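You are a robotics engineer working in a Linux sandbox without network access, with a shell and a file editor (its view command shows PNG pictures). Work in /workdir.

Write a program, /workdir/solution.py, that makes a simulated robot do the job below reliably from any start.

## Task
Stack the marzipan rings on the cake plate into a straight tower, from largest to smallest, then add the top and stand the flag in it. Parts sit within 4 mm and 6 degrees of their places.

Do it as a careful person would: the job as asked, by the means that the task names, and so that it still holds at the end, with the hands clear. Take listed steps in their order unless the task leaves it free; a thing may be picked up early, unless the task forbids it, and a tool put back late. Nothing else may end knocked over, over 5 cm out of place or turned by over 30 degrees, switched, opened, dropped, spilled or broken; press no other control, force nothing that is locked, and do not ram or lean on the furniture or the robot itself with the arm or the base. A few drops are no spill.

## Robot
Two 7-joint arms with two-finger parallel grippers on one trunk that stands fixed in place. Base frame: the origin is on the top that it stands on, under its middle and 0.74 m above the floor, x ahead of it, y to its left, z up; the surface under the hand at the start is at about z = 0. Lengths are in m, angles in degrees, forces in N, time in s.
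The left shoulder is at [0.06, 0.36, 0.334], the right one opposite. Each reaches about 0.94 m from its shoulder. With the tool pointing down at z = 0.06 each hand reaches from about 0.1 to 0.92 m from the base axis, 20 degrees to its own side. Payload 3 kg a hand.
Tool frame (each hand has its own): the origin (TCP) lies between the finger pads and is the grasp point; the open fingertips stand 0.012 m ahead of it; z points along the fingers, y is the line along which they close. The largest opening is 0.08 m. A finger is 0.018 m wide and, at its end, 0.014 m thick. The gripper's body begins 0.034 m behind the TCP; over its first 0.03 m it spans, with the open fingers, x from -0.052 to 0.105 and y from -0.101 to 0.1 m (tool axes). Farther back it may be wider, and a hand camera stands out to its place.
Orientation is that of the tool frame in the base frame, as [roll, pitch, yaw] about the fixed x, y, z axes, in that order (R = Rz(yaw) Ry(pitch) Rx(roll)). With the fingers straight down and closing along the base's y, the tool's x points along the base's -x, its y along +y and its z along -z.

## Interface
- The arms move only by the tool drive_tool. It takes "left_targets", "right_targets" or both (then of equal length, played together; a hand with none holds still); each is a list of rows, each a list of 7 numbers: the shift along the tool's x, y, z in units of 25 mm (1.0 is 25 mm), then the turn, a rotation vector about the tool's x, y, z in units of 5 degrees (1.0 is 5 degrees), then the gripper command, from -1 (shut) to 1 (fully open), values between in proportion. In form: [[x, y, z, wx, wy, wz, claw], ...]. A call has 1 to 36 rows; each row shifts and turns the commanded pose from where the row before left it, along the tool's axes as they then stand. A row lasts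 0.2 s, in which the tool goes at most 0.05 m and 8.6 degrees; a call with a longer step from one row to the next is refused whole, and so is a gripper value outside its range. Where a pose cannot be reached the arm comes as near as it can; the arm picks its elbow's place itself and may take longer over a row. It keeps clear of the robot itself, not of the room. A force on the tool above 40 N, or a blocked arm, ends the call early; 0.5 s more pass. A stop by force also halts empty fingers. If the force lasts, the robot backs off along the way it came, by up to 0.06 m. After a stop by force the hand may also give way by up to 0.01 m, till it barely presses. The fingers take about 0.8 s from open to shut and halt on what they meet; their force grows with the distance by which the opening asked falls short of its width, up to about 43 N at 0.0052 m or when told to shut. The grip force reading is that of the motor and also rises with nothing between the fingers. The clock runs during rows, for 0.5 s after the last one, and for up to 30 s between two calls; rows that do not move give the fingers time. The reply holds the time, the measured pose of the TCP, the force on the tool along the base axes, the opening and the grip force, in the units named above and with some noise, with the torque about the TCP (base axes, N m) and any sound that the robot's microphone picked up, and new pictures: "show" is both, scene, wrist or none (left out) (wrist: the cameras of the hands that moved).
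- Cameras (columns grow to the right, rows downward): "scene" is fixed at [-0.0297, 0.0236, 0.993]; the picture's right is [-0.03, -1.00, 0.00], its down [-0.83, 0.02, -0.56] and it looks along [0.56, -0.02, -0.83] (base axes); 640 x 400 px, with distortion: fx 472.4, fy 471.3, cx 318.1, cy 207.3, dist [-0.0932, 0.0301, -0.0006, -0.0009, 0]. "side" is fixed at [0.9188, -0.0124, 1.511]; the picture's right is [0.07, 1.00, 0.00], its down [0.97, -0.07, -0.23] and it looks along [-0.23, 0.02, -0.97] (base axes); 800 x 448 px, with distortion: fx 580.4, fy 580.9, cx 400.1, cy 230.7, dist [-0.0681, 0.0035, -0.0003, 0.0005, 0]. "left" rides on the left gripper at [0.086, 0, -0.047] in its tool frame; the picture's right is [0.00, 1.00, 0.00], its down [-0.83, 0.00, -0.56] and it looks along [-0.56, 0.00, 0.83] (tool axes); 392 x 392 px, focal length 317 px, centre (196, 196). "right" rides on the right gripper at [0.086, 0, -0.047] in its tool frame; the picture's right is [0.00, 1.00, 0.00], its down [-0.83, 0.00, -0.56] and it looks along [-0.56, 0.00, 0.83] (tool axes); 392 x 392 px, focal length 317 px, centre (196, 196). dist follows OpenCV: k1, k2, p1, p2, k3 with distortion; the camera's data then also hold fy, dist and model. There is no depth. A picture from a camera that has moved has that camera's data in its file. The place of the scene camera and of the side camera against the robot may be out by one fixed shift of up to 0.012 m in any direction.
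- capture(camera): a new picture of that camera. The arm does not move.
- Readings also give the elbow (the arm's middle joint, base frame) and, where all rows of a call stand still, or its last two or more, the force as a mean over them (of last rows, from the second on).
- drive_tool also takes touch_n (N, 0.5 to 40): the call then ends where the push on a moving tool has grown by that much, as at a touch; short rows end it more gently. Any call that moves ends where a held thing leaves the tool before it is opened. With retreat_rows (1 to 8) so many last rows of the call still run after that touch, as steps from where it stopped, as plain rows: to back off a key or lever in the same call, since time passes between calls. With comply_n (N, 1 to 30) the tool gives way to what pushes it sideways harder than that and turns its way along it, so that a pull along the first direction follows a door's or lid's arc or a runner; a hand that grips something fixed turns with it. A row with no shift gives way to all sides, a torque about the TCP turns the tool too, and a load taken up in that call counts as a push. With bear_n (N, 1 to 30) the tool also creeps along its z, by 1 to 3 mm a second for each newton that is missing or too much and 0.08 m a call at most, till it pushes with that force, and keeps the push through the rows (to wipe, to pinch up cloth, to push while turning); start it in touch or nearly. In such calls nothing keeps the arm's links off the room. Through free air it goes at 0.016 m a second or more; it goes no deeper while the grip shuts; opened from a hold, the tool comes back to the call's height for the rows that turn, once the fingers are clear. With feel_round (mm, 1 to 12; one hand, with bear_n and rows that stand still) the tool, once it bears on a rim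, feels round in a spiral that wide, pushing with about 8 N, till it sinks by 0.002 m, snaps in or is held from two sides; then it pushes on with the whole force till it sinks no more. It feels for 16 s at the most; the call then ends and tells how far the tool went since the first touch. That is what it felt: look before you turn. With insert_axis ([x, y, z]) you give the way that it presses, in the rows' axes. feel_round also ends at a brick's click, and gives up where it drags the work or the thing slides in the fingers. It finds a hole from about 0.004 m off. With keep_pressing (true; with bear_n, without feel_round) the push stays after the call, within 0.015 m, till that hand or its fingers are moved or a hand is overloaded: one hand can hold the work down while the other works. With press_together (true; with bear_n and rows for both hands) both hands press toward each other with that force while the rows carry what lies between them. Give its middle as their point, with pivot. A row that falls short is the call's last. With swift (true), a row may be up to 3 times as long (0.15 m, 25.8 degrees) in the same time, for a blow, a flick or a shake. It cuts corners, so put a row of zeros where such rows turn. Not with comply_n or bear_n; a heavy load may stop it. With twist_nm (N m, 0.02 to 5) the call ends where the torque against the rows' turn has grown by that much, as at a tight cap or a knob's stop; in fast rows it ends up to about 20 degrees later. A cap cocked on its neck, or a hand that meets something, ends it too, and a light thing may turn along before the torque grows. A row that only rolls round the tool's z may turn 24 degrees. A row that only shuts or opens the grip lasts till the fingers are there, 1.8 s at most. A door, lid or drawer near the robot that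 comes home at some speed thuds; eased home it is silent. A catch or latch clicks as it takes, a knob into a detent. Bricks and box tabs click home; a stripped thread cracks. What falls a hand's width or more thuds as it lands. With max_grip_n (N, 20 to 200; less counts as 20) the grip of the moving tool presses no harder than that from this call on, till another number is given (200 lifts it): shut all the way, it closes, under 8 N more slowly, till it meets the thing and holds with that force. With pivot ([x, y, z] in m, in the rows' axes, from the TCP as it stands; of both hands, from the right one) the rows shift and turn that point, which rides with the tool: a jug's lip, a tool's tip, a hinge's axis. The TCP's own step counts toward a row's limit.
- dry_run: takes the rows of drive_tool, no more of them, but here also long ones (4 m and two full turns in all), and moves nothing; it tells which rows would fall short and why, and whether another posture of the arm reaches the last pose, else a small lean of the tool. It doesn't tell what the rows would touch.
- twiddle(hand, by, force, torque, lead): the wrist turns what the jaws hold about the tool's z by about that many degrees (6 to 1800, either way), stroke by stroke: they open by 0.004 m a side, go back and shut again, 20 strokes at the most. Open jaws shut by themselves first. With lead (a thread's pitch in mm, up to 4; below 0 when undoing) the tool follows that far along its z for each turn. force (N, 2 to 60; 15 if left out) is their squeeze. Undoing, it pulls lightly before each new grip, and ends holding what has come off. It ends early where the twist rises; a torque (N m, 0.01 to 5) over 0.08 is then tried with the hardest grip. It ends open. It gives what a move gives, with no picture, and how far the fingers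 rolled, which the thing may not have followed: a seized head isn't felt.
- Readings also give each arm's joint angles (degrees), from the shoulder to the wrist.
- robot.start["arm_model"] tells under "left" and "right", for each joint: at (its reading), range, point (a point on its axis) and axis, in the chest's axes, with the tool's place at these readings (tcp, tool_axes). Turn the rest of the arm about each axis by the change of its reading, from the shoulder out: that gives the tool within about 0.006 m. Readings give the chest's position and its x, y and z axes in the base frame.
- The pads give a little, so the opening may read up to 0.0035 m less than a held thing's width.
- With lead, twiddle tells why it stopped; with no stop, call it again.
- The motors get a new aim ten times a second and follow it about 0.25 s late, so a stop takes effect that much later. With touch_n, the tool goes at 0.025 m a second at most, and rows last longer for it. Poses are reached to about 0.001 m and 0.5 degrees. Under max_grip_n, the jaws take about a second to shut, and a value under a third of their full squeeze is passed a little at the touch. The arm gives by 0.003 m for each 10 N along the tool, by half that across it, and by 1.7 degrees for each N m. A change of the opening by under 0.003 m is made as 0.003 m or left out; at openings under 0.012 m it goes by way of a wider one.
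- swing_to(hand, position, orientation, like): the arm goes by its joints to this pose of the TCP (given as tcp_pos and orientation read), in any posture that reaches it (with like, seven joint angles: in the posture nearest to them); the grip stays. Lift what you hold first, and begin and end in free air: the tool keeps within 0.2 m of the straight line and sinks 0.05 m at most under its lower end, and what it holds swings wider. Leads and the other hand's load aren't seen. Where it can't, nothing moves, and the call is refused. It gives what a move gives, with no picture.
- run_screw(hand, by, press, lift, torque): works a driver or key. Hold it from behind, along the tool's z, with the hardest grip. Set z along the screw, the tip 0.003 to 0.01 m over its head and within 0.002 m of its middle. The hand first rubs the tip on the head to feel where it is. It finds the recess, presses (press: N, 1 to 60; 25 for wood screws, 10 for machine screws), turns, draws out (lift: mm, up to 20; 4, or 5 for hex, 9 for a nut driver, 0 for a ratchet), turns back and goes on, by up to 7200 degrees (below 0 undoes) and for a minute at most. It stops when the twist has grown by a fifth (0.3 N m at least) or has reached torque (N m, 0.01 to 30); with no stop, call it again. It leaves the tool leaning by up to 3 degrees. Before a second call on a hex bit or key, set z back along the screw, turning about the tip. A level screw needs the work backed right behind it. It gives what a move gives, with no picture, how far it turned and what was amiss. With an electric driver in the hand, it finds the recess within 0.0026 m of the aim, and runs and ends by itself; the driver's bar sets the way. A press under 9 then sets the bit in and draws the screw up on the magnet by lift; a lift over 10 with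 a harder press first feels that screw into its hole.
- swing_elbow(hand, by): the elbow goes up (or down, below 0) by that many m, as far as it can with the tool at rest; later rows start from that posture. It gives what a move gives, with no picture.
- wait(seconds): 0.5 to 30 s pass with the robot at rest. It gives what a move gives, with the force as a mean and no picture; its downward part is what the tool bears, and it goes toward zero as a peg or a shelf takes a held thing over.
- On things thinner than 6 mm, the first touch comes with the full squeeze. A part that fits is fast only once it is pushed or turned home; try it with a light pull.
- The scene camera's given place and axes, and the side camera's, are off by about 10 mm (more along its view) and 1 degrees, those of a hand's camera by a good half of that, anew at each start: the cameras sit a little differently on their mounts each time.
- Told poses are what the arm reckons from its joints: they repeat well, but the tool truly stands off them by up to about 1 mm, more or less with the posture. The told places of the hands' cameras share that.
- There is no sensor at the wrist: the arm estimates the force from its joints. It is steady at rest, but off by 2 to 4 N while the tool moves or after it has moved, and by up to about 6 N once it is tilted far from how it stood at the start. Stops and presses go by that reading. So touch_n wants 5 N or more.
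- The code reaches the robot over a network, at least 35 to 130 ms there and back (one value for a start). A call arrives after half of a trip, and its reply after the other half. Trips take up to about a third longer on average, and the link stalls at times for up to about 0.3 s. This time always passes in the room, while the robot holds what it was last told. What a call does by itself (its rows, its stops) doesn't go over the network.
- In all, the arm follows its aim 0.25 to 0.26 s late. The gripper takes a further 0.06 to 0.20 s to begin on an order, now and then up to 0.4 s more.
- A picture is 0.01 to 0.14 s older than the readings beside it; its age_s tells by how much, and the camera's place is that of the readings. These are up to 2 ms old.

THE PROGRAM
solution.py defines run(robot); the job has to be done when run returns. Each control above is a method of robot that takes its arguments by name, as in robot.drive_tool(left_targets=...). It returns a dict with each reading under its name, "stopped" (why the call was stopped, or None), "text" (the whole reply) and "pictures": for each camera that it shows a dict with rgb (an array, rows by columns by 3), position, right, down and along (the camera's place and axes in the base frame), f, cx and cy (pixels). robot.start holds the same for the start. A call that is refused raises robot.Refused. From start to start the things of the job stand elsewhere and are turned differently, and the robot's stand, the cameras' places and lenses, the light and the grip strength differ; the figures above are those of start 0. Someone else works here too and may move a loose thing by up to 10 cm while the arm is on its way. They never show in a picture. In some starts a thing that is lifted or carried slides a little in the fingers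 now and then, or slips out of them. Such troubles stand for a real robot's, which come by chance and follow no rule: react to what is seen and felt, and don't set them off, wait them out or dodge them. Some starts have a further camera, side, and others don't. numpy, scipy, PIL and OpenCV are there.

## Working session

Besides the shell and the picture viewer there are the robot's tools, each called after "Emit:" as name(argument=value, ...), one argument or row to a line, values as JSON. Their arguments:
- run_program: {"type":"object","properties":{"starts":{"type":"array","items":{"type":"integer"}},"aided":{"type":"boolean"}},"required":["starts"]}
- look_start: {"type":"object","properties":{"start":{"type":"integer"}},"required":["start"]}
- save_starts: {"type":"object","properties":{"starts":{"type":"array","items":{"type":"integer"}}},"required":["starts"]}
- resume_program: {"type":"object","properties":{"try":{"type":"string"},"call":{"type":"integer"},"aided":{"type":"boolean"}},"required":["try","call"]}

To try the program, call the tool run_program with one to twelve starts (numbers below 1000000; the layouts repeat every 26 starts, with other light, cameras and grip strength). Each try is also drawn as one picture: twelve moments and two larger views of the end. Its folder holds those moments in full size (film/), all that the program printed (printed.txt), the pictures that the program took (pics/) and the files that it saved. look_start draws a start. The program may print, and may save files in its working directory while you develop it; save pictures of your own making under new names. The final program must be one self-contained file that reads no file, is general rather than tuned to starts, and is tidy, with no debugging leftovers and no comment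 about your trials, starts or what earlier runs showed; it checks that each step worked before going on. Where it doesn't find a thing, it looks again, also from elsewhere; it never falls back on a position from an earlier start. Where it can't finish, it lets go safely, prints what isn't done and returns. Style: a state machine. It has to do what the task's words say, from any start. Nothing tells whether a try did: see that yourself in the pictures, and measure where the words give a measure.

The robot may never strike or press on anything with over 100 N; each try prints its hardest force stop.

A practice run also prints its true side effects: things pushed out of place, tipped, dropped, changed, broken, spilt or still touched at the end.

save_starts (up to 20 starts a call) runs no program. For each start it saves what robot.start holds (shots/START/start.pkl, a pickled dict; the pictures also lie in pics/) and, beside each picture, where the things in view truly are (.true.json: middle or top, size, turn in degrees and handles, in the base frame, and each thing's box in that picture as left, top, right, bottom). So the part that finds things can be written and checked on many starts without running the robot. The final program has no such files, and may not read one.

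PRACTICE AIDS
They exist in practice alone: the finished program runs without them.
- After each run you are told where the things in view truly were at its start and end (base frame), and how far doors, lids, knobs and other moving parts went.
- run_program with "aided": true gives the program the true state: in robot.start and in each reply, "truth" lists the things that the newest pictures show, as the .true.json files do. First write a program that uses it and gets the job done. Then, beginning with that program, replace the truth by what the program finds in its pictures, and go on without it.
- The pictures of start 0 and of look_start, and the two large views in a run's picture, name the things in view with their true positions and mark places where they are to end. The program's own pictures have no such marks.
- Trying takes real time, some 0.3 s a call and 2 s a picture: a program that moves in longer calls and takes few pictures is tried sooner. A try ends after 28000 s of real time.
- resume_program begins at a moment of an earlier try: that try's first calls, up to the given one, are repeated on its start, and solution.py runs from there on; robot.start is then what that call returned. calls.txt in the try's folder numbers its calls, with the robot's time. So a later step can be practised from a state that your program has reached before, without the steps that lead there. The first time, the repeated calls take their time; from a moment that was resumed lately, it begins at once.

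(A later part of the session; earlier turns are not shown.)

```bash
cd /workdir; cat dev/p5_job.py
```

```text
# ----------------------------------------------------------------------- job

ORDER = RINGS + [TOP, FLAG]
FLAG_DEPTH = 23.5 * MM
# The flag leans toward its cloth in the loose hole, so the top is set a little the other way.
TOP_OFFSET = 1.3 * MM
HOVER = 0.055
DROP = 0.7 * MM
WELL_PLACED = 2 * MM
ASKEW = 3.5 * MM
MAX_TRIES = 10
MAX_SETBACKS = 25
# Yaw, pitch, distance and aim beside the plate of the views that calibrate a camera.
CALIBRATION_VIEWS = ((-20, 0, 0.32, 0.12), (45, -12, 0.23, 0.0), (90, 15, 0.38, 0.15),
                     (135, 0, 0.3, 0.08))
# Where the hands meet, well above the tower.
MEETING = np.array([0.58, 0.0, 0.38])


def overview(y):
    """The widest view straight down that an arm reaches."""
    return View(np.array([0.58, y, 0]), 0.54, 0, 34)


class Job:
    """The state machine.  Each state does one step and returns the next state."""

    def __init__(self, robot):
        # Besides setbacks and refusals, a picture that makes no sense can make a fit fail.
        self.troubles = (Setback, robot.Refused, LookupError, ValueError)
        self.hands = [Hand(robot, "left"), Hand(robot, "right")]
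        self.hand = self.hands[0]
        self.uncalibrated = list(self.hands)
        self.plate = self.holder = self.board = None
        self.plate_found = False
        self.loose = {}
        self.sought_in_vain = set()
        self.tower = []
        self.sound = 0
        self.survey_due = self.fallen = self.inverted = False
        self.grip = self.gripped = self.load = self.imprint = self.last_seen = None
        self.failed_grips = []
        self.tries = Counter()
        self.setbacks = 0
        self.faults = []

    def run(self):
        state = self.choose
        while state:
            try:
                state = state()
            except self.troubles as trouble:
                self.setbacks += 1
                print(f"{self.shape.name}: {trouble}")
                state = self.recover if self.setbacks < MAX_SETBACKS else self.finish

    # ---- states

    def choose(self):
        if not (self.plate_found and self.board):
            return self.find_plate
        if self.uncalibrated:
            return self.calibrate
        if len(self.tower) == len(ORDER):
            return self.finish
        if self.missing:
            return self.find_fallen if self.fallen else self.search
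        if self.survey_due:
            return self.survey
        if self.sound < len(self.tower) and not self.on_tower(self.loose[self.shape]):
            part = self.tower.pop()
            self.loose[part.shape] = part
        self.tries[self.shape] += 1
        return self.inspect if self.tries[self.shape] <= MAX_TRIES else self.finish

    def find_plate(self):
        for picture in self.lookouts():
            if not self.plate_found:
                self.spot_plate(picture)
            if not self.board:
                self.spot_board(picture)
            if self.plate_found and self.board:
                return self.choose
        self.faults.append("the plate or the board was not found")
        return self.finish

    def calibrate(self):
        """Learn how the camera sits on the hand from views of the plate and the parts."""
        hand, plate = self.uncalibrated[0], self.plate
        camera = hand.camera
        pictures = [self.look(hand, *overview(plate.pos[1] + 0.21 * hand.side))]
        for yaw, pitch, distance, aside in CALIBRATION_VIEWS:
            target = plate.middle + [0.03, hand.side * aside, 0]
            yaw -= 15 * (self.setbacks % 4)
            pictures.append(self.look(hand, target, distance, -hand.side * yaw, pitch))
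        fit([(picture, plate) for picture in pictures], {plate: LEVEL}, (), WIDEST, camera)
        if not (compare(pictures, plate, ()).good()
                and all(compare([picture], plate, ()).share > 0.4 for picture in pictures)):
            self.plate_found, camera.errors = False, np.zeros(12)
            raise Setback("the views of the plate disagree")
        camera.doubt = MM
        self.see_holder(pictures)
        self.discover(pictures)
        sightings = [(picture, body) for picture, body in product(pictures, self.bodies())
                     if body.shape is not FLAG and picture.overlooks(body)
                     and self.measure([picture], body).good()]
        fit(sightings, {body: LEVEL if body.tilt < 2 else LOOSE for _, body in sightings},
            self.screens(), NARROW, camera)
        self.loose[FLAG] = Body(FLAG, self.holder.pos)
        fly_cloth(pictures, self.loose[FLAG])
        self.uncalibrated.remove(hand)
        return self.choose

    def find_fallen(self):
        """Look at the tower from all round.  What has fallen may lie on it or lean against it."""
        target = (self.plate.pos + self.seat()) / 2
        pictures = [self.look(hand, target, 0.36, -hand.side * yaw, pitch)
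                    for hand in sorted(self.hands, key=lambda hand: hand is not self.hand)
                    for yaw, pitch in ((50, -6), (90, 20), (130, -6))]
        part = find_tumbled(pictures, self.shape, self.screens(), self.board, self.plate)
        if part:
            self.loose[self.shape] = part
        self.fallen = False
        return self.choose

    def search(self):
        """Look for the missing parts from place after place; if need be, for all of them anew."""
        for _ in range(2):
            for picture in self.lookouts():
                self.refresh(picture)
                if not self.missing:
                    return self.choose
            if self.shape in self.loose:
                self.sought_in_vain.update(self.missing)
                return self.choose
            self.loose = {shape: body for shape, body in self.loose.items() if shape is FLAG}
        self.faults.append(f"the {self.shape.name} was not found")
        return self.finish

    def inspect(self):
        """Measure the part from near by and again from just above the grip."""
        shape = self.shape
        part = self.loose[shape]
        self.last_seen = part.pos
        grip = plan_grip(part, self.hands, self.room(shape), self.failed_grips)
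        hand = grip.hand if grip else self.hand_for(part.pos)
        first = self.look(hand, part.middle, 0.17 + max(2 * shape.radius, shape.height) / 2,
                          yaw=hand.yaw(grip.pose) if grip else 0,
                          face=part.axis if part.tilt > 20 else None)
        self.refresh(first, focus=shape)
        if self.missing:
            raise Setback(f"the {self.missing[0].name} is no longer where it was")
        part = self.loose[shape]
        grip = plan_grip(part, [hand], self.room(shape), self.failed_grips)
        if not grip:
            raise Setback("there is no room to take it")
        hand.opening = grip.opening
        second = self.travel(grip.pose.backed(APPROACH), look=True)
        found = self.settle([first, second], part)
        if not (self.credible(found, 0.35)
                and compare([second], found.body, self.screens(shape)).share > 0.5):
            raise Setback("the two views of it disagree")
        self.loose[shape] = found.body
        if (np.linalg.norm(found.body.pos - part.pos) > 5 * MM
                or angle_between(found.body.axis, part.axis) > 7):
            return self.choose
        self.grip = grip.pose.carried(part.frame, found.body.frame)
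        self.inverted = shape in RINGS and not iced(first, found.body)
        return self.grasp

    def grasp(self):
        hand, part = self.hand, self.loose[self.shape]
        self.take(hand, part, self.grip)
        del self.loose[part.shape]
        if part.shape is RINGS[0] and apart(part.pos, self.seat()) < 0.02 and not self.awkward:
            return self.slide_home
        hand.move([hand.pose.shifted(0.035 * unit(part.axis + UP))], pace=0.02)
        return self.bring

    def bring(self):
        if self.awkward:
            return self.turn_over
        return self.carry if self.sound == len(self.tower) else self.clear_away

    def turn_over(self):
        """Pass the ring to the other hand, which takes it squarely by its other face."""
        giver = self.hand
        taker = self.hand_for(-giver.shoulder)
        on_edge = Pose(MEETING, turn("x", -90 * giver.side))
        self.travel(placing_pose(self.load, np.zeros(3), -45 * giver.side).carried(TOOL, on_edge))
        ring = self.held.flipped()
        grip = plan_grip(ring, [taker], Room([], None, [giver]))
        if not grip:
            raise Setback("there is no room for the other hand")
        try:
            taker.opening = grip.opening
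            pictures = [taker.move([grip.pose.backed(gap)], look=True) for gap in (0.12, APPROACH)]
            found = match(pictures, ring, PRESENTED, ())
            if found.share < 0.5:
                raise Setback("the other hand does not see it")
            self.inverted = not iced(pictures[0], found.body)
            self.take(taker, found.body, grip.pose.carried(ring.frame, found.body.frame))
        finally:
            empty = self.hand_for(-self.hand.shoulder)
            empty.set_fingers(min(empty.gap + 8 * MM, OPEN))
            empty.move([empty.pose.backed(0.08), empty.rest])
        return self.bring

    def slide_home(self):
        """Centre the first ring.  On the plate, the rim leaves too little of it to lift it by."""
        self.shift_load(self.seat() + DROP * UP, touch=8)
        self.let_go()
        return self.verify

    def carry(self):
        """Bring the part over the tower and see how it and the tower stand."""
        yaw = plan_placing(self.hand, self.load, self.seat(), self.room(self.shape, tower=False))
        above = self.seat() + UP * (FLAG_DEPTH + 0.03 if self.shape is FLAG else HOVER)
        picture = self.travel(placing_pose(self.load, above, yaw), look=True)
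        if not self.see_load(picture):
            raise Setback("it has shifted too far in the fingers")
        self.see_tower(picture)
        return self.set_down

    def set_down(self):
        self.put(self.seat())
        return self.verify

    def verify(self):
        """Measure the part on the tower; it is taken again if it does not sit well."""
        shape, hand = self.shape, self.hand
        part, pictures, release = self.loose[shape], [], hand.pose
        yaw = hand.yaw(release)
        for turned in (0, -np.copysign(80, hand.twist(hand.pose))):
            pictures.append(self.look(hand, part.middle, 0.2 + shape.height / 2, yaw + turned))
            self.see_plate(pictures[-1])
            found = self.settle(pictures, part)
            off = apart(found.body.pos, self.seat())
            sits = (found.good(seen=0.25) and abs(found.body.pos[2] - self.seat()[2]) < 4 * MM
                    and found.body.tilt < (6 if shape is FLAG else 4))
            if sits and off < WELL_PLACED and shape is not FLAG:
                break
        del self.loose[shape]
        misses = f"{off / MM:.1f} mm and {found.body.tilt:.1f} degrees off"
        if sits and off < WELL_PLACED * (1.5 if shape is FLAG or self.tries[shape] > 3 else 1):
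            print(f"{shape.name}: in place, {misses}")
            self.tower.append(found.body)
            self.sound, self.last_seen = len(self.tower), None
            self.survey_due = shape is TOP
        elif found.good(seen=0.25):
            print(f"{shape.name}: to be set again, {misses}")
            self.loose[shape] = found.body
            self.failed_grips.append(release)
        else:
            self.last_seen, self.fallen = self.plate.pos, shape is not FLAG
        return self.choose

    def survey(self):
        """Measure the tower by its flanks.  It is taken down to the lowest part that is askew."""
        hand, bodies = self.hand, [Body(b.shape, b.pos, b.axis) for b in (self.plate, *self.tower)]
        plate, *parts = bodies
        pictures = [self.look(hand, (plate.pos + self.seat()) / 2, 0.29, -hand.side * yaw, -18)
                    for yaw in (45, 105, 165)]
        others = parts + list(self.loose.values())
        fit(list(product(pictures, bodies)), dict.fromkeys(bodies, STACKED), others)
        for level, part in enumerate(parts):
            found = compare(pictures, part, [other for other in others if other is not part])
            if found.good(seen=0) and apart(part.pos, plate.pos) > ASKEW:
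                print(f"{part.shape.name}: has moved, {apart(part.pos, plate.pos) / MM:.1f} mm off")
                self.tower[level] = part
                self.sound = min(self.sound, level)
        self.survey_due = False
        return self.choose

    def clear_away(self):
        self.put_aside()
        return self.choose

    def recover(self):
        """Get the hand empty and free again."""
        hand = self.hand
        if self.load and self.tower:
            self.survey_due = True
        if self.load and hand.holding:
            return self.back_off if self.shape is FLAG else self.clear_away
        if self.load:
            self.last_seen, self.load = self.held.pos * [1, 1, 0], None
            self.fallen = self.shape is not FLAG and apart(self.last_seen, self.plate.pos) < 0.22
        if hand.squeeze > 1:
            hand.set_fingers(min(hand.gap + RELEASE, OPEN))
        if hand.pose.pos[2] < 0.3:
            hand.move([hand.within_reach(hand.pose.backed(0.04))], pace=0.02)
        return self.choose

    def back_off(self):
        """Lift the flag clear and turn the hand, to see it and the top from another side."""
        hand = self.hand
        self.tries[FLAG] += 1
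        if self.tries[FLAG] > MAX_TRIES:
            return self.finish
        hand.move([hand.within_reach(hand.pose.shifted(0.03 * UP))], pace=0.02)
        spin = turn("z", -np.copysign(50, hand.twist(hand.pose)))
        self.travel(Pose(hand.pose.pos, spin @ hand.pose.axes))
        return self.carry

    def finish(self):
        """Let go of anything still held, take the hands away and say what is left undone."""
        for step in (self.put_aside, self.let_go, self.rest_hands):
            try:
                step()
            except self.troubles as trouble:
                self.faults.append(str(trouble))
        left = [shape.name for shape in ORDER[self.sound:]]
        print("Not done: " + ", ".join(left) if left else "The tower is complete.")
        for fault in self.faults:
            print(fault)

    # ---- what is known

    @property
    def shape(self):
        """The part whose turn it is."""
        return ORDER[min(len(self.tower), len(ORDER) - 1)]

    @property
    def missing(self):
        """The parts to be looked for: the next one, and those that might be in its way."""
        return [shape for shape in ORDER[len(self.tower):] if shape not in self.loose
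                and (shape is self.shape or shape not in self.sought_in_vain)]

    @property
    def held(self):
        """The load, in the base frame."""
        return self.load.carried(TOOL, self.hand.pose)

    @property
    def awkward(self):
        """Whether the load is a ring that cannot be set down as it is held."""
        slant = angle_between(self.load.axis, -UP)
        return self.load.shape in RINGS and (self.inverted or slant > max(PITCHES) + 1)

    def seat(self):
        """Where that part belongs."""
        if self.shape is FLAG:
            return self.tower[-1].pos + UP * (TOP.height - FLAG_DEPTH)
        seat = self.plate.pos + UP * (PLATE_FLOOR + len(self.tower) * RINGS[0].height)
        return seat - TOP_OFFSET * self.loose[FLAG].side if self.shape is TOP else seat

    def bodies(self):
        known = (self.plate, self.holder, *self.tower, *self.loose.values())
        return [body for body in known if body]

    def hand_for(self, place):
        return self.hands[int(place[1] < 0)]

    def on_tower(self, body):
        return (apart(body.pos, self.plate.pos) < PLATE.radius
                and body.lowest > self.seat()[2] - 0.025)

    def overhang(self, body):
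        """How far a body's middle lies beyond the board's edge; below zero over the board."""
        return box_distance(self.board.local(body.pos)[:2], *BOARD)

    def rests(self, body, picture):
        """Whether a part seen at this height can rest there.  One of the wrong size cannot."""
        slack = 0.025 * np.linalg.norm(picture.pose.pos - body.pos)
        sunk = self.overhang(body) < -4 * MM and body.pos[2] < BOARD_HEIGHT - slack
        if sunk or body.lowest < -slack:
            return False
        return body.lowest < BOARD_HEIGHT + slack or body.shape is self.shape and any(
            apart(body.pos, other.pos) < body.shape.radius + other.shape.radius
            and body.lowest < other.pos[2] + other.shape.height + slack
            for other in self.bodies() if other.shape is not body.shape)

    def credible(self, found, seen):
        """On or against the tower, the other rings take up half of a part's outline."""
        backed = self.on_tower(found.body) or found.body.tilt > MAX_TILT
        return found.good(seen / 2 if backed else seen)

    def screens(self, shape=None):
        """The bodies that hide or blur the outline of this shape."""
        return [body for body in self.bodies() if body.shape not in (shape, PLATE)]

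    def room(self, without=None, tower=True):
        return Room([body for body in self.bodies() if body.shape is not without
                     and (tower or body not in (self.plate, *self.tower))], self.board)

    # ---- seeing

    def spot_plate(self, picture):
        for place in likely_places(picture, PLATE, BOARD_HEIGHT, 3):
            found = match([picture], Body(PLATE, place), Belief((0.03,) * 3, LEVEL.tilt),
                          self.screens())
            if found.good(seen=0.3) and abs(found.body.pos[2] - BOARD_HEIGHT) < 0.03:
                self.move_plate(np.append(found.body.pos[:2], BOARD_HEIGHT))
                self.plate_found = True
                return

    def move_plate(self, place):
        for body in self.tower:
            body.pos = body.pos + (place - self.plate.pos)
        self.plate = Body(PLATE, place)

    def spot_board(self, picture):
        """Find the flag holder: a round thing under the cloth, with the board round it."""
        best = 1.6
        for place in likely_places(picture, HOLDER, BOARD_HEIGHT, 30):
            found = match([picture], Body(HOLDER, place), LEVEL, (), NARROW)
            if found.share < 0.45:
                continue
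            board = max((Pose(found.body.pos, turn("z", yaw)) for yaw in range(-12, 13)),
                        key=lambda board: board_contrast(picture, board))
            flag = Body(FLAG, board.pos)
            score = found.share + fly_cloth([picture], flag) + board_contrast(picture, board) / 60
            if score > best:
                best, self.board, self.holder = score, board, Body(HOLDER, board.pos)
                self.loose[FLAG] = flag

    def measure(self, pictures, body):
        """Fit a body that is known to within a few millimetres."""
        return match(pictures, body, NEARBY, self.screens(body.shape), NARROW)

    def settle(self, pictures, guess):
        """Fit a part near a guess; it counts as lying level if that fits about as well."""
        others = self.screens(guess.shape)
        free = match_loose(pictures, guess, others)
        if guess.shape is FLAG or free.body.tilt > MAX_TILT:
            return free
        place, radius = free.body.pos, guess.shape.radius
        overhang = self.overhang(free.body)
        height = BOARD_HEIGHT if overhang < radius / 2 else 0
        if apart(place, self.seat()) < 0.025:
            height = self.seat()[2]
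        sight = place - pictures[-1].pose.pos
        level = match(pictures, guess.upright(place + sight * (height - place[2]) / sight[2]),
                      LEVEL, others, NARROW)
        on_edge = -8 * MM < overhang < radius + 8 * MM
        return level if level.share > min(free.share - 0.07, 1 if on_edge else 0.7) else free

    def discover(self, pictures):
        """Find in the first picture the parts whose places are unknown; the others check them."""
        accounted = [body.shape for body in (*self.bodies(), self.load) if body]
        picture, finds = pictures[0], []
        for shape in (shape for shape in ORDER[:-1] if shape not in accounted):
            for place in likely_places(picture, shape, BOARD_HEIGHT, 3):
                found = match_loose([picture], Body(shape, place), self.screens())
                if found.share > 0.5 and picture.overlooks(found.body):
                    found = self.identify([p for p in pictures if p.overlooks(found.body)],
                                          found.body)
                    if (found and found.good(seen=0.6) and found.body.tilt < MAX_TILT
                            and found.body.shape not in accounted):
                        finds.append(found)
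        for found in sorted(finds, key=lambda found: -found.share):
            body = found.body
            if body.shape not in self.loose and not any(
                    picture.lines_up(body, other) for other in self.loose.values()
                    if other.shape is not FLAG):
                self.loose[body.shape] = body

    def identify(self, pictures, guess):
        """Tell a part's size.  From afar, a ring can pass for a leaning one of the next size."""
        finds = [self.settle(pictures, guess)]
        if guess.shape in RINGS and 0.65 < finds[0].share < 0.92:
            finds += [self.settle(pictures, Body(ring, finds[0].body.pos)) for ring in RINGS
                      if MM < abs(ring.radius - guess.shape.radius) < 6 * MM]
        return max((found for found in finds if self.rests(found.body, pictures[0])),
                   key=lambda found: found.share, default=None)

    def discover_flag(self, picture):
        self.see_holder([picture])
        for place in (self.holder.pos, self.seat()):
            flag = Body(FLAG, place)
            if fly_cloth([picture], flag) > 0.3:
                found = self.settle([picture], flag)
                if found.good(seen=0.25):
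                    self.loose[FLAG] = found.body

    def refresh(self, picture, focus=None):
        """Bring all that the picture shows up to date.  It has to show the part in focus."""
        self.see_plate(picture)
        for shape, body in list(self.loose.items()):
            seen = compare([picture], body, self.screens(shape))
            doubted = seen.seen > 0.5 and seen.share < 0.8 and picture.overlooks(body)
            if shape is focus or doubted and shape is not FLAG:
                found = self.identify([picture], body)
                if found and found.body.shape is shape and self.credible(found, 0.25):
                    self.loose[shape] = found.body
                else:
                    del self.loose[shape]
        self.discover([picture])
        if self.shape is FLAG and FLAG not in self.loose:
            self.discover_flag(picture)

    def see_holder(self, pictures):
        found = match_holder(pictures, self.holder)
        if found.good():
            self.holder, self.board = found.body, Pose(found.body.pos, self.board.axes)

    def see_plate(self, picture):
        if not picture.overlooks(self.plate):
            return
        others = self.screens() + ([self.load.carried(TOOL, picture.tool)] if self.load else [])
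        found = match([picture], self.plate, Belief((3 * MM, 3 * MM, 0.1 * MM), LEVEL.tilt), others)
        if found.good(seen=0.2):
            self.move_plate(found.body.pos)
        elif found.seen > 0.2 and found.share < 0.4:
            self.plate_found = False
            raise Setback("the plate is no longer where it was")

    def see_tower(self, picture):
        self.see_plate(picture)
        if self.shape is FLAG:
            found = match([picture], self.tower[-1], LEVEL,
                          [*self.screens(TOP), self.load.carried(TOOL, picture.tool)], NARROW)
            if found.good(seen=0.25):
                self.tower[-1] = found.body

    def see_load(self, picture):
        """See how the part now lies in the fingers; return whether that could be made out."""
        if self.load.shape in RINGS:
            seen = self.imprint and self.imprint.follow(picture)
        else:
            found = match_held(picture, self.gripped, hold_for(self.shape).waist,
                               self.screens() if self.shape is TOP else ())
            seen = found.body.carried(picture.tool, TOOL) if found.good(seen=0.1) else None
        self.load = seen or self.load
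        return seen is not None

    # ---- moving

    def travel(self, goal, look=False):
        hand = self.hand
        way = self.room().route(hand, goal, max(hand.gap, hand.opening), self.load)
        return hand.move(way, 0.035 if self.load else 0.045, look=look)

    def use(self, hand):
        """Give the work to this hand, with the other one out of its way."""
        for other in self.hands:
            away = np.linalg.norm(other.pose.pos - other.rest.pos) > 0.02
            if away and other is not hand or other.contorted:
                self.hand = other
                self.travel(other.rest)
                if other.contorted:
                    other.straighten()
        self.hand = hand

    def rest_hands(self):
        self.use(None)

    def look(self, hand, target, distance, yaw, pitch=0, face=None):
        self.use(hand)
        hand.opening = OPEN
        screens = [body for body in self.screens(self.shape)
                   if body.middle[2] > target[2] + 0.02 and apart(body.pos, target) > 0.02]
        pose = plan_view(hand, View(target, distance, yaw, pitch, face), self.room(), screens)
        return self.travel(pose, look=True)

    def lookouts(self):
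        """Yield pictures of where the part was last seen, the tower and all that is in reach."""
        views = [] if self.last_seen is None else [View(self.last_seen, 0.33, 0, 10)]
        views += [View(self.seat(), 0.24, 0, 10)] if self.tower else []
        views += [overview(y) for y in (0, 0.25, -0.25)]
        views += [View(np.array([x, y * side, 0]), 0.38, 0, 34) for side in (-1, 1)
                  for x, y in ((0.72, 0.42), (0.4, 0.42), (0.45, 0.1), (0.72, 0.1))]
        for view in views:
            yield self.look(self.hand_for(view.target), *view)

    def take(self, hand, part, grip):
        """Bring the open fingers round the part, see that it is there and close them."""
        picture = hand.move([grip], touch=8, look=True)
        if np.linalg.norm(hand.pose.pos - grip.pos) > 3 * MM:
            self.failed_grips.append(grip)
            raise Setback("the fingers met something on their way")
        there = self.measure([picture], part)
        if there.seen > 0.1 and (there.share < 0.4 or apart(there.body.pos, part.pos) > 4 * MM):
            raise Setback("it is not between the fingers")
        hold = hold_for(part.shape)
        hand.pinch(hold)
        self.hand, self.failed_grips = hand, []
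        self.load = self.gripped = part.carried(grip, TOOL)
        if hold.radius:
            self.load.side = -unit(self.load.pos * [0, 1, 0])
        shows_icing = part.shape in RINGS and not self.inverted
        self.imprint = Imprint(hand.picture(), self.load) if shows_icing else None

    def put(self, seat, drop=9 * MM):
        """Lower the load almost onto the seat and let go.  Pressed, the rings would creep."""
        hand, shape = self.hand, self.load.shape
        yaw = present_yaw(hand, self.load)
        near = seat + UP * (FLAG_DEPTH * (shape is FLAG) + 0.011)
        for _ in range(3):
            self.see_load(hand.move([placing_pose(self.load, near, yaw)], pace=0.02, look=True))
            if apart(self.held.pos, seat) < 2 * MM and self.held.tilt < 1.2:
                break
        tips = fingertips(placing_pose(self.load, seat, yaw), hand.gap + RELEASE)
        lift = max(1.5 * MM - self.room().ground_gap(tips), DROP)
        self.shift_load(seat + lift * UP, touch=5)
        if self.held.pos[2] > seat[2] + max(lift + 3 * MM, drop):
            raise Setback("it met something on the way down")
        self.let_go()
        self.loose[shape].pos = seat

    def shift_load(self, place, **options):
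        return self.hand.move([self.hand.pose.shifted(place - self.held.pos)], **options)

    def let_go(self):
        hand = self.hand
        if self.load:
            self.loose[self.load.shape] = self.load.carried(TOOL, hand.pose)
            self.load = None
            hand.set_fingers(min(hand.gap + RELEASE, OPEN))
            hand.move([hand.pose.backed(0.035)], pace=0.025)

    def put_aside(self):
        """Set the load down on the nearest free spot of the board; the flag, in its holder."""
        if not self.load:
            return
        hand, shape = self.hand, self.load.shape
        spots = [self.holder.pos]
        if shape is not FLAG:
            ranges = [np.arange(low + shape.radius, high - shape.radius, 0.02)
                      for low, high in zip(*BOARD)]
            spots = self.board.world(np.array(list(product(*ranges, [0.0]))))

        def cost(spot):
            gap = min(apart(spot, body.pos) - body.shape.radius - shape.radius
                      for body in self.bodies())
            return apart(spot, hand.rest.pos) + 20 * max(0.045 - gap, 0)

        spot = min(spots, key=cost)
        yaw = plan_placing(hand, self.load, spot, self.room(HOLDER))
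        self.travel(placing_pose(self.load, spot + HOVER * UP, yaw))
        self.put(spot, drop=HOVER)


def run(robot):
    Job(robot).run()
```

```bash
cd /workdir; cat dev/p3_motion.py
```

```text
# -------------------------------------------------------------------- motion

DOWN = np.diag([-1.0, 1.0, -1.0])
OPEN = 0.08
# The hand behind its fingers, as boxes in the tool frame: palm, camera bracket and flange.
HAND = (([-0.033, -0.102, -0.2], [0.033, 0.102, -0.034]),
        ([-0.054, -0.026, -0.11], [0.107, 0.026, -0.034]),
        ([-0.047, -0.047, -0.2], [0.047, 0.047, -0.09]))
HAND_CORNERS = np.concatenate([box_corners(*box) for box in HAND])
ARM_RADIUS = 0.058
MAX_ROWS = 36


class Setback(Exception):
    """A step did not work; the job takes stock and tries again."""


def attitude(yaw, pitch=0.0):
    """Tool axes, fingers down.  A pitch above zero raises the camera's side."""
    return turn("z", yaw) @ DOWN @ turn("y", pitch)


class Room:
    """What a hand has to keep clear of: parts, the ground and the leaflet.

    The leaflet leans back from behind the board, so all that strip is kept clear.
    """

    def __init__(self, bodies, board, hands=()):
        self.points = np.concatenate([np.zeros((0, 3))] + [it.points() for it in (*bodies, *hands)])
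        self.plates = [body for body in bodies if body.shape is PLATE]
        self.board = board

    def ground_gap(self, points):
        """The least height of the points above the table, the board or the plate's rim."""
        ground = np.full(len(points), BOARD_HEIGHT)
        if self.board:
            ground *= box_distance(self.board.local(points)[:, :2], *BOARD) < 6 * MM
        for plate in self.plates:
            radii = np.linalg.norm((points - plate.pos)[:, :2], axis=1)
            ground[radii < PLATE.radius + 6 * MM] = plate.pos[2] + PLATE.height
        return (points[:, 2] - ground).min()

    def leaflet_gap(self, points):
        if not self.board:
            return np.inf
        x, y, z = self.board.local(points).T
        face = 0.9 * (x - BOARD[0][0] + 0.02 + 0.45 * z)
        beside = np.abs(y - np.mean(BOARD, axis=0)[1]) - 0.32
        beyond = np.stack([face, beside, z - 0.255], axis=1)
        return box_distance(beyond, [-2] * 3, [0] * 3).min()

    def clearance(self, hand, pose, opening, load=None):
        """The least gap between these and the arm, the hand or the load in its fingers."""
        local = pose.local(self.points)
        local = local[np.abs(local[:, :2]).max(axis=1) < 0.2]
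        mirrored = np.column_stack([local[:, 0], np.abs(local[:, 1]), local[:, 2]])
        gaps = [box_distance(mirrored, *box).min(initial=1) for box in finger_boxes(opening)]
        corners = pose.world(HAND_CORNERS)
        gaps += [box_distance(local, *box).min(initial=1) - 3 * MM for box in HAND]
        gaps += [self.ground_gap(corners) - 3 * MM, self.leaflet_gap(corners)]
        arm = hand.forearm(pose)
        tall = self.points[self.points[:, 2] > 0.08]
        gaps += [np.linalg.norm(tall[:, None] - arm, axis=-1).min(initial=1) - ARM_RADIUS,
                 self.leaflet_gap(arm) - ARM_RADIUS]
        if load:
            points = load.points()
            box = points.min(axis=0), points.max(axis=0)
            gaps += [box_distance(local, *box).min(initial=1),
                     self.leaflet_gap(pose.world(box_corners(*box)))]
        return min(gaps)

    def route(self, hand, goal, opening, load):
        """The lowest way to the goal that keeps well clear: straight, or up, across and down."""
        ends = [(pose, self.clearance(hand, pose, opening, load)) for pose in (hand.pose, goal)]

        def slack(pose):
            wanted = min(gap - 2 * MM + 0.3 * (apart(pose.pos, end.pos)
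                                               + 0.1 * np.linalg.norm(pose.axes - end.axes))
                         for end, gap in ends)
            return self.clearance(hand, pose, opening, load) - min(wanted, 0.02)

        ways = [[goal]]
        for height in np.arange(min(hand.pose.pos[2], goal.pos[2]) + 0.03, 0.46, 0.03):
            ways.append([hand.within_reach(end.shifted(UP * (height - end.pos[2])))
                         for end, _ in ends if end.pos[2] < height] + [goal])
        for way in ways:
            if all(slack(pose) >= 0 for leg in zip([hand.pose] + way, way)
                   for pose in hand.between(*leg, np.linspace(0, 1, hand.steps(*leg, 0.02) + 1))):
                return way
        raise Setback("there is no clear way")


class Hand:
    REACH = 0.695
    MAX_TWIST = 125

    def __init__(self, robot, name):
        self.robot, self.name = robot, name
        self.side = 1 if name == "left" else -1
        self.model = robot.start["arm_model"][name]
        self.pivots = np.add(robot.start["chest position"], self.model["point"])
        self.shoulder = self.pivots[1]
        self.rest = Pose(self.shoulder + [0.6, 0.1 * self.side, 0.0], attitude(0))
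        self.note(robot.start)
        self.opening = OPEN
        self.camera = Camera(self.posture.told, robot.start["pictures"][name])

    def note(self, reply):
        axes = Rotation.from_euler("xyz", reply[f"{self.name}_orientation"], degrees=True)
        told = Pose(np.array(reply[f"{self.name}_tcp_pos"]), axes.as_matrix())
        self.gap = reply[f"{self.name}_finger_gap"]
        self.squeeze = reply[f"{self.name}_grasp_force"]
        self.joints = reply[f"{self.name}_joint angles"]
        self.elbow = np.array(reply[f"{self.name}_elbow"])
        link, screws = TOOL, []
        turns = np.radians(np.subtract(self.joints, self.model["at"]))
        for pivot, axis, angle in zip(self.pivots[:6], self.model["axis"], turns):
            pivot, axis = link.world(pivot), link.axes @ axis
            screws.append([*np.cross(axis, told.pos - pivot), *axis])
            spin = rotation(angle * axis)
            link = Pose(pivot + spin @ (link.pos - pivot), spin @ link.axes)
        self.posture = Posture(told, np.array(screws))

    @property
    def pose(self):
        return self.camera.tool(self.posture)

    @property
    def holding(self):
        return self.squeeze > 1 and self.gap > 3 * MM

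    @property
    def contorted(self):
        return abs(self.joints[2]) > 50

    def points(self):
        """The hand as something for the other hand to keep clear of."""
        finger = np.concatenate([box_points(*box, 4 * MM) for box in finger_boxes(self.gap)])
        body = [box_points(*box, 0.02) for box in HAND]
        return self.pose.world(np.concatenate([finger, finger * [1, -1, 1], *body]))

    def forearm(self, pose):
        """Middles of balls that fill the arm's end.  The forearm bulges to the inner side."""
        wrist, axis = self.wrist(pose), pose.axes[:, 2]
        back = unit(self.shoulder - wrist)
        to_elbow = unit(back + min(1.3 * (0.8 - self.stretch(pose)), 0.6) * UP)
        inward = self.side * unit(np.cross(back, axis))
        return np.array([pose.pos - 0.207 * axis] + [
            wrist + along * to_elbow + aside * inward
            for along, aside in ((0, 0), (0, 0.07), (0.07, 0), (0.07, 0.06), (0.14, 0.03))])

    def wrist(self, pose):
        axis = pose.axes[:, 2]
        flange = pose.pos - 0.207 * axis
        back = self.shoulder - flange
        return flange + 0.088 * unit(back - (back @ axis) * axis)

    def stretch(self, pose):
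        return np.linalg.norm(self.wrist(pose) - self.shoulder)

    @property
    def elbow_swing(self):
        """How far the elbow has swung aside from its highest place."""
        line = unit(self.wrist(self.pose) - self.shoulder)
        upper_arm = self.elbow - self.shoulder
        return angle_between(unit(np.cross(line, UP)), unit(np.cross(line, upper_arm)))

    def easy_yaw(self, place):
        """The yaw at which the last joint is in the middle of its range."""
        x, y, _ = place - self.shoulder
        return np.degrees(np.arctan2(y, x)) - 45 * self.side

    def twist(self, pose):
        level = rotation(-lean_vector(-pose.axes[:, 2])) @ pose.axes @ DOWN
        yaw = np.degrees(np.arctan2(level[1, 0], level[0, 0]))
        return (yaw - self.easy_yaw(pose.pos) + 180) % 360 - 180

    def yaw(self, pose):
        return self.easy_yaw(pose.pos) + self.twist(pose)

    def reaches(self, pose):
        return 0.235 < self.stretch(pose) < self.REACH and abs(self.twist(pose)) < self.MAX_TWIST

    def within_reach(self, pose):
        while self.stretch(pose) > self.REACH:
            pose = pose.shifted(5 * MM * unit((self.shoulder - pose.pos) * [1, 1, 0]))
        return pose

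    def facing(self, target, distance, axes):
        """The pose with these axes from which the camera looks straight at the target."""
        mount = self.camera.told
        return Pose(target - axes @ (mount.pos + distance * mount.axes[:, 2]), axes)

    def steps(self, start, goal, pace):
        """Rows needed from pose to pose."""
        lean = angle_between(start.axes[:, 2], goal.axes[:, 2])
        swing = lean + abs(self.yaw(goal) - self.yaw(start))
        return int(max(np.linalg.norm(goal.pos - start.pos) / pace, swing / 7.5)) + 1

    def between(self, start, goal, shares):
        """Poses part of the way along, turning the way round that the last joint allows."""
        first, last = (np.concatenate([pose.pos, lean_vector(-pose.axes[:, 2]), [self.yaw(pose)]])
                       for pose in (start, goal))
        for share in shares:
            mix = first + share * (last - first)
            yield Pose(mix[:3], rotation(mix[3:6]) @ attitude(mix[6]))

    def move(self, way, pace=0.045, touch=None, look=False):
        """Go through the poses; return the picture from the end if asked to look.

        With `touch` the move is slow and ends early at that force.
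        """
        if self.elbow_swing > 20:
            self.note(self.robot.swing_elbow(hand=self.name, by=0.3))
        poses = [self.pose]
        for goal in way:
            if touch:
                lengths = [1] * self.steps(poses[-1], goal, 4.5 * MM)
            else:
                lengths = [0.4] + [1] * (self.steps(poses[-1], goal, pace) - 1) + [0.5, 0.15]
            poses += self.between(poses[-1], goal, np.cumsum(lengths) / sum(lengths))
        skew = self.posture.told.axes @ self.pose.axes.T
        poses = [Pose(pose.pos, skew @ pose.axes) for pose in poses]
        rows = [[*a.local(b.pos) / 0.025,
                 *Rotation.from_matrix(a.axes.T @ b.axes).as_rotvec(degrees=True) / 5]
                for a, b in zip(poses, poses[1:] + poses[-1:])]
        was_holding = self.holding
        reply = self.drive(rows, look, **({"touch_n": touch} if touch else {}))
        if was_holding and not self.holding:
            raise Setback("it slipped out of the fingers")
        if not touch and np.linalg.norm(self.pose.pos - way[-1].pos) > 8 * MM:
            raise Setback(f"the {self.name} hand fell short: {reply['stopped']}")
        return self.picture(reply["pictures"]) if look else None

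    def picture(self, shots=None):
        shots = shots or self.robot.capture(camera=self.name)["pictures"]
        return Picture(self.camera, shots[self.name], self.posture, self.gap)

    def set_fingers(self, opening):
        self.opening = opening
        self.drive([[0] * 6] * 3, False, max_grip_n=20)

    def pinch(self, hold):
        """Close on a part.  The jaws only hold steady while well short of the opening asked."""
        self.set_fingers(hold.width - hold.squeeze)
        if self.opening > 0.01 and (self.squeeze < 4 or self.gap - self.opening < 1.2 * MM):
            self.set_fingers(self.opening - 3.2 * MM)
        if not self.holding or not -8 * MM < self.gap - hold.width < 4 * MM:
            raise Setback("the fingers did not close on it")

    def drive(self, rows, look, **options):
        rows = [[float(value) for value in (*row, 2 * self.opening / OPEN - 1)] for row in rows]
        while True:
            chunk, rows = rows[:MAX_ROWS], rows[MAX_ROWS:]
            reply = self.robot.drive_tool(**{f"{self.name}_targets": chunk}, **options,
                                          show="wrist" if look and not rows else "none")
            self.note(reply)
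            if reply["stopped"] or not rows:
                return reply

    def straighten(self):
        """Bring the elbow back up, with the hand at its place of rest."""
        self.note(self.robot.swing_to(hand=self.name, position=self.rest.pos.tolist(),
                                      orientation=[180, 0, 180], like=[0, 20, 0, 110, 0, 50, 0]))
```

```bash
cd /workdir; cat /tmp/fl2.py; echo ------; cat /tmp/fin.py; echo -----; cat dev/tail_dev.py; echo ----; cat dev/p4_grips.py | sed -n 1,144p
```

```text
exec(open('/workdir/dev/common.py').read())
import glob
A=[]
for d in sorted(sum((glob.glob(f'/workdir/runs/{r}*') for r in sys.argv[1:]),[])):
    run=os.path.basename(d)
    if not os.path.exists(d+'/dev.txt') or 'complete' not in open(d+'/dev.txt').read(): continue
    P=snaps(run); st,log=pickle.load(open(f'{d}/log.pkl','rb'))
    def est(n):
        p=P[n]; j=job_at(st,log,p); 
        pl=match([p],j.plate,Belief((3*MM,3*MM,.1*MM),LEVEL.tilt),j.screens())
        tp=match([p],j.tower[10].upright(np.r_[j.tower[10].pos[:2],BOARD_HEIGHT+PLATE_FLOOR+.17]),LEVEL,j.screens(TOP),NARROW)
        return (tp.body.pos-pl.body.pos)*1000*[1,1,0]
    vt=[n for n in P if P[n].tag.startswith('verify') and P[n].tag.endswith(' top')][-1]
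    vf=[n for n in P if P[n].tag.startswith('verify') and P[n].tag.endswith(' flag')][-2:]
    moved=(est(vf[0])+est(vf[1]))/2-est(vt); h=P[vf[0]].hand
    o=''; row=[]
    ks=[k for k,(tag,r) in enumerate(log) if tag.endswith(' flag') and tag.startswith('set_down/put') and 'let_go' not in tag]
    for k in (ks[-2],ks[-1]):
        r=log[k][1]; sn=log[ks[-1]][1]['snap']; cam=P[vf[0]].camera; tool=cam.tool(posture_of(st,r,h))
        fl=Body(FLAG,sn['load'][1],sn['load'][2]).carried(TOOL,tool); top=[a for n,a,b in sn['bodies'] if n=='top'][0]
        f=lambda v:((v-top)*[1,1,0]@tool.axes)[:2]*1000
        o+=f' foot {f(fl.pos)}'; row+=[*f(fl.pos)]
    m=(moved@tool.axes)[:2]
    print(run,h[0],len(ks),'moved',m,o,'mouth',f(fl.pos+.02*fl.axis),'lean',round(fl.tilt,1),'told',tool_of(log[ks[-1]][1],h).pos*1000-tool_of(log[ks[-2]][1],h).pos*1000); A.append([*m,*row])
A=np.array(A); print(A.mean(0),A.std(0)); print(np.corrcoef(A.T)[:2])
------
import sys; sys.path.insert(0,'/workdir/dev')
exec(open('/workdir/dev/common.py').read())
A=[]
for run in sys.argv[1:]:
    if not os.path.exists(f'/workdir/runs/{run}/log.pkl'): continue
    st,log=pickle.load(open(f'/workdir/runs/{run}/log.pkl','rb'))
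    if 'complete' not in open(f'/workdir/runs/{run}/dev.txt').read(): continue
    T={};O={}
    for tag,r in log:
        for o in r.get('truth') or []:
            b=tbody(o)
            if b: T[b.shape]=b; O[b.shape]=o
    y=np.radians(O[FLAG]['yaw']); ax=np.array([[np.cos(y),np.sin(y)],[-np.sin(y),np.cos(y)]])
    d=lambda s,t=PLATE: ax@(T[s].pos-T[t].pos)[:2]*1000
    worst=max(RINGS,key=lambda s:np.linalg.norm(d(s)))
    h=[h for h in ('left','right') for tag,r in log if tag.endswith(' top') and r.get(h+'_grasp_force',0)>1][-1]
    print(run,h[0],'top',d(TOP),'top-55',d(TOP,RINGS[-1]),'flag',d(FLAG),'flag-top',d(FLAG,TOP),O[FLAG]['tilt'],'worst',worst.name[:3],np.linalg.norm(d(worst)).round(1))
    A.append(np.r_[d(TOP),d(TOP,RINGS[-1]),d(FLAG),d(FLAG,TOP)])
A=np.array(A); print(A.mean(0),A.std(0))
-----


import pickle as _pickle, time as _time, traceback as _tb, sys as _sys


_out = []
_print = print


def DEV(*a):
    _out.append(' '.join(map(str, a)))


def print(*a):
    DEV(*a)
    if 'in place' not in a[0]: _print(*a)


class _Rec:
    def __init__(self, robot):
        self.robot, self.start, self.Refused, self.log, self.job, self.n = robot, robot.start, robot.Refused, [], None, 0
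        self.cpu = _time.process_time(); self.truth = {}

    def __getattr__(self, name):
        def call(**kw):
            f = _sys._getframe(1); stack = []
            while f: stack.append(f.f_code.co_name); f = f.f_back
            stack = [s for s in stack[::-1] if hasattr(Job, s) and s not in ('run',)]
            cpu = _time.process_time() - self.cpu
            rep = getattr(self.robot, name)(**kw); self.n += 1
            job = self.job; h = kw.get('hand') or kw.get('camera') or ('left' if 'left_targets' in kw else 'right'); hh = job.hand.name
            tag = '/'.join(stack) + ' ' + job.shape.name
            snap = dict(bodies=[(b.shape.name, b.pos.copy(), b.axis.copy()) for b in job.bodies()], load=job.load and (job.load.shape.name, job.load.pos.copy(), job.load.axis.copy()), errors={x.name: x.camera.errors.copy() for x in job.hands}, n=self.n)
            self.log.append((tag, {**rep, 'snap': snap}))
            if h + '_tcp_pos' in rep:
                rows = kw.get(h + '_targets', [])
                extra = ''
                for o in rep.get('truth') or []:
                    nm = f"{o['size'][0] * 1000:.0f} mm ring" if o['name'] == 'marzipan ring' else o['name'].split()[-1]
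                    c = np.array(o['centre'])
                    if nm == job.shape.name and job.load and hh + '_tcp_pos' in rep:
                        ax = Rotation.from_euler('xyz', rep[hh + '_orientation'], degrees=True).as_matrix()
                        extra += f" held true {np.round((c - rep[hh + '_tcp_pos']) @ ax * 1000, 1)} tilt {o.get('tilt')} est {np.round(job.load.middle * 1000, 1)}"
                    elif nm in self.truth and nm not in ('leaflet',) and np.linalg.norm(c - self.truth[nm]) > 0.0025:
                        extra += f" MOVED {nm} {self.truth[nm]}->{c} tilt {o.get('tilt')}"
                    self.truth[nm] = c
                DEV(f"   [{self.n}] t={rep['time_s']} cpu={cpu:.1f} {tag} {h[0]} {name if name != 'drive_tool' else len(rows)} p={rep[h + '_tcp_pos']} o={rep[h + '_orientation']} F={rep[h + '_contact_force']} gap={rep[h + '_finger_gap']} {rep[h + '_grasp_force']} q={[round(q) for q in rep[h + '_joint angles']]} {(rep['stopped'] or '')[:110]}{extra}")
            self.cpu = _time.process_time()
            return rep
        return call


_make = Job


def run(robot):
    rec = _Rec(robot)
    rec.job = job = _make(rec)
    try:
        job.run()
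    except Exception:
        _tb.print_exc(file=_sys.stdout)
    finally:
        for h in job.hands: DEV(h.name, 'mount', np.round(h.camera.errors[:3] * 1000, 1), np.round(np.degrees(h.camera.errors[3:]), 2))
        open('dev.txt', 'w').write('\n'.join(_out) + '\n')
        _pickle.dump((rec.start, rec.log), open('log.pkl', 'wb'))
----
# --------------------------------------------------------------------- grips

# Marzipan is soft, so the fingers are asked to close only `squeeze` past its width.
# `radius` is where the fingers hold a ring's wall, or 0 to hold the part across.
# `tips` and `waist` are the heights of the fingertips and of the pads' bearing above its underside.
Hold = namedtuple("Hold", "radius width squeeze opening tips waist", defaults=(3 * MM, 10 * MM))
Grip = namedtuple("Grip", "hand pose opening")
# A look at a target, with the tool's yaw and pitch; `face` is the side to see it from, if any.
View = namedtuple("View", "target distance yaw pitch face", defaults=(0, None))
APPROACH = 0.045
RELEASE = 0.013
MAX_TILT = 40
PITCHES = (0, -8, 8, -15, 15, -21, 21, 28)
STEEP_PITCHES = (-28, -36, 36, -44, 44)


def hold_for(shape):
    width = 2 * shape.radius
    if shape is FLAG:
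        return Hold(0, width, width, 0.032, 90 * MM, 101 * MM)
    if width < 0.07:
        return Hold(0, width, 5.5 * MM, width + 0.014)
    hold = Hold(shape.radius - WALL / 2 - 0.4 * MM, WALL, 3 * MM, 0.034)
    return hold._replace(tips=5 * MM) if shape is RINGS[0] else hold


def fingertips(pose, opening):
    tips = box_corners(*finger_boxes(opening)[0])
    return pose.world(np.concatenate([tips, tips * [1, -1, 1]]))


def strain(hand, pose):
    """Cost of a pose for the arm: it likes a middling twist and some reach to spare."""
    stretch = hand.stretch(pose)
    return (hand.twist(pose) / 100) ** 2 + max(stretch - 0.64, 0.29 - stretch, 0) / 0.05


def crowding(clearance):
    return np.inf if clearance < 0.5 * MM else max(0.016 - clearance, 0) ** 2 / 0.007 ** 2


def cheapest(options, further_cost):
    """The best of (cost, option) pairs; the further cost is worked out only where it matters."""
    least, best = np.inf, None
    for cost, option in sorted(options, key=lambda pair: pair[0]):
        if cost >= least:
            break
        cost += further_cost(option)
        if cost < least:
            least, best = cost, option
    return best


def plan_grip(part, hands, room, failed=()):
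    """The best way, if any, to take the part: square, clear, and across grips that failed.

    Where room is tight, the fingers open less and do not reach as deep.
    """
    hold, frame = hold_for(part.shape), part.frame
    pitches = PITCHES + (STEEP_PITCHES if part.tilt > MAX_TILT else ())
    sides = (1, -1) if hold.radius else (0,)
    options = []
    for yaw, pitch, side, tight in product(range(0, 360, 10), pitches, sides, (False, True)):
        axes, opening = frame.axes @ attitude(yaw, pitch), hold.opening - 6 * MM * tight
        pose = Pose(part.pos + hold.waist * part.axis + side * hold.radius * axes[:, 1], axes)
        ahead = 12 * MM + 9 * MM * np.tan(np.radians(abs(pitch)))
        pose = pose.backed(ahead - (hold.waist - hold.tips) / np.cos(np.radians(pitch)))
        rise = max(1.5 * MM - room.ground_gap(fingertips(pose, opening)), 2 * MM * tight)
        if rise > 4.5 * MM:
            continue
        pose = pose.backed(rise / np.cos(np.radians(pitch)))
        cost = (pitch / 8) ** 2 if hold.radius else abs(pitch) / 10
        cost += rise / (1.5 * MM) + tight
        cost += sum(8 if apart(pose.pos, other.pos) < 0.04 else 5
                    for other in failed if abs(axes[:, 1] @ other.axes[:, 1]) > 0.6)
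        if part.shape is FLAG:
            toward_camera, toward_finger = part.side @ axes[:, 0], abs(part.side @ axes[:, 1])
            cost += (toward_camera > 0) + 3 * (toward_camera > 0.95) + 9 * (toward_finger > 0.6)
        for hand in hands:
            if hand.reaches(pose) and hand.reaches(pose.backed(APPROACH)):
                across = max(-hand.side * part.pos[1], 0) / 0.05
                options.append((cost + across + strain(hand, pose), Grip(hand, pose, opening)))

    def hindrance(grip):
        slanted = angle_between(part.axis, -grip.pose.axes[:, 2]) > max(PITCHES) + 1
        if slanted and Room([part], None).clearance(*grip) < 2 * MM:
            return np.inf
        return crowding(room.clearance(*grip))

    return cheapest(options, hindrance)


def placing_pose(load, seat, yaw):
    """The tool pose that puts the load (a body in the tool frame) upright on the seat."""
    axes = turn("z", yaw) @ rotation(-lean_vector(DOWN @ load.axis)) @ DOWN
    return Pose(seat - axes @ load.pos, axes)


def present_yaw(hand, load):
    """The yaw for setting the load down as it faces now."""
    spin = hand.pose.axes @ placing_pose(load, hand.pose.pos, 0).axes.T
    return np.degrees(np.arctan2(spin[1, 0], spin[0, 0]))


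def plan_placing(hand, load, seat, room):
    """The best yaw for setting the load down.  The flag is to keep facing the same way."""
    options = []
    for yaw in present_yaw(hand, load) + np.arange(0, 360, 15):
        pose = placing_pose(load, seat, yaw)
        if hand.reaches(pose) and hand.reaches(pose.shifted(0.07 * UP)):
            swing = abs(hand.yaw(pose) - hand.yaw(hand.pose))
            options.append((strain(hand, pose) + swing / (15 if load.shape is FLAG else 90), yaw))
    yaw = cheapest(options, lambda yaw: crowding(
        room.clearance(hand, placing_pose(load, seat, yaw), hand.gap + RELEASE) - 5 * MM))
    if yaw is None:
        raise Setback("there is no room to set it down")
    return yaw


def plan_view(hand, view, room, screens):
    """A pose near the one asked for from which the target is seen free of the screens."""
    target, distance, yaw, pitch, face = view
    options = []
    for turned, tipped, farther in product(range(-180, 180, 20), (0, -12, 15, -30), (1, 1.3, 1.7)):
        pose = hand.facing(target, distance * farther, attitude(yaw + turned, pitch + tipped))
        if pitch + tipped > -20 and hand.reaches(pose):
            swing = abs(hand.yaw(pose) - yaw)
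            cost = swing / 60 + abs(tipped) / 15 + 3 * (farther - 1) + strain(hand, pose)
            if face is not None:
                slant = angle_between(unit(pose.world(hand.camera.told.pos) - target), face)
                cost += max(slant - 38, 0) / 3
            options.append((cost, pose))

    def hindrance(pose):
        eye = pose.world(hand.camera.told.pos)
        hidden = any(screen.covers(eye, target[None], 0.025)[0] for screen in screens)
        return 3 * hidden + crowding(room.clearance(hand, pose, OPEN) - 0.01)

    pose = cheapest(options, hindrance)
    if not pose:
        raise Setback("there is no room to look")
    return pose
```

```bash
cd /workdir; ls runs | tail -50 | tr '\n' ' '; python3 /tmp/fl2.py 027 028 029 030 2>&1 | tail -30 | cut -c1-220
```

```text
023_start58 023_start59 024_start60 024_start61 024_start62 024_start63 024_start64 024_start65 025_start60 025_start61 025_start64 025_start66 026_start64 026_start66 026_start67 026_start68 026_start69 026_start70 026_start71 026_start72 026_start73 026_start74 026_start75 026_start76 027_start64 027_start75 027_start77 027_start78 027_start79 027_start80 027_start81 027_start82 028_start74 029_start74 030_start74 031_start73 032_start83 032_start84 032_start85 032_start86 032_start87 032_start88 033_start85 034_start89 034_start90 034_start91 034_start92 034_start93 034_start94 035_start92 027_start64 l 2 moved [ 0.26 -0.09]  foot [0.16 0.28] foot [0.09 0.18] mouth [0.1  0.24] lean 0.2 told [  0.1   0.  -34.3]
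027_start75 l 2 moved [-0.06  0.05]  foot [0.64 0.13] foot [-0.19  0.22] mouth [-0.23  0.17] lean 0.2 told [  0.3  -0.9 -34. ]
027_start77 r 2 moved [-1.17  0.26]  foot [0.79 0.06] foot [-0.33  0.14] mouth [-0.4   0.16] lean 0.2 told [  0.1   1.1 -33.5]
027_start78 r 2 moved [ 0.62 -0.67]  foot [ 0.28 -0.33] foot [0.39 0.12] mouth [0.35 0.11] lean 0.1 told [ -0.3  -0.1 -34.2]
027_start79 l 2 moved [0.93 0.25]  foot [0.6 0. ] foot [-0.09  0.07] mouth [-0.17  0.01] lean 0.3 told [  0.3  -0.6 -33.8]
027_start80 r 2 moved [-0.11  0.31]  foot [0.19 0.09] foot [ 0.36 -0.06] mouth [ 0.32 -0.19] lean 0.4 told [  0.1  -0.2 -33.4]
027_start81 l 2 moved [0.54 0.64]  foot [ 0.3 -0.5] foot [-0.52  0.12] mouth [-0.61  0.05] lean 0.3 told [  0.9  -0.7 -33.1]
027_start82 l 2 moved [-0.78 -0.79]  foot [0.73 0.2 ] foot [-0.59  0.28] mouth [-0.65  0.27] lean 0.2 told [  0.5  -1.2 -33.4]
[ 0.03 -0.    0.46 -0.01 -0.11  0.13] [0.67 0.46 0.24 0.25 0.35 0.09]
[[ 1.    0.17 -0.56 -0.47  0.4  -0.32]
 [ 0.17  1.   -0.13 -0.24 -0.12 -0.52]]
```

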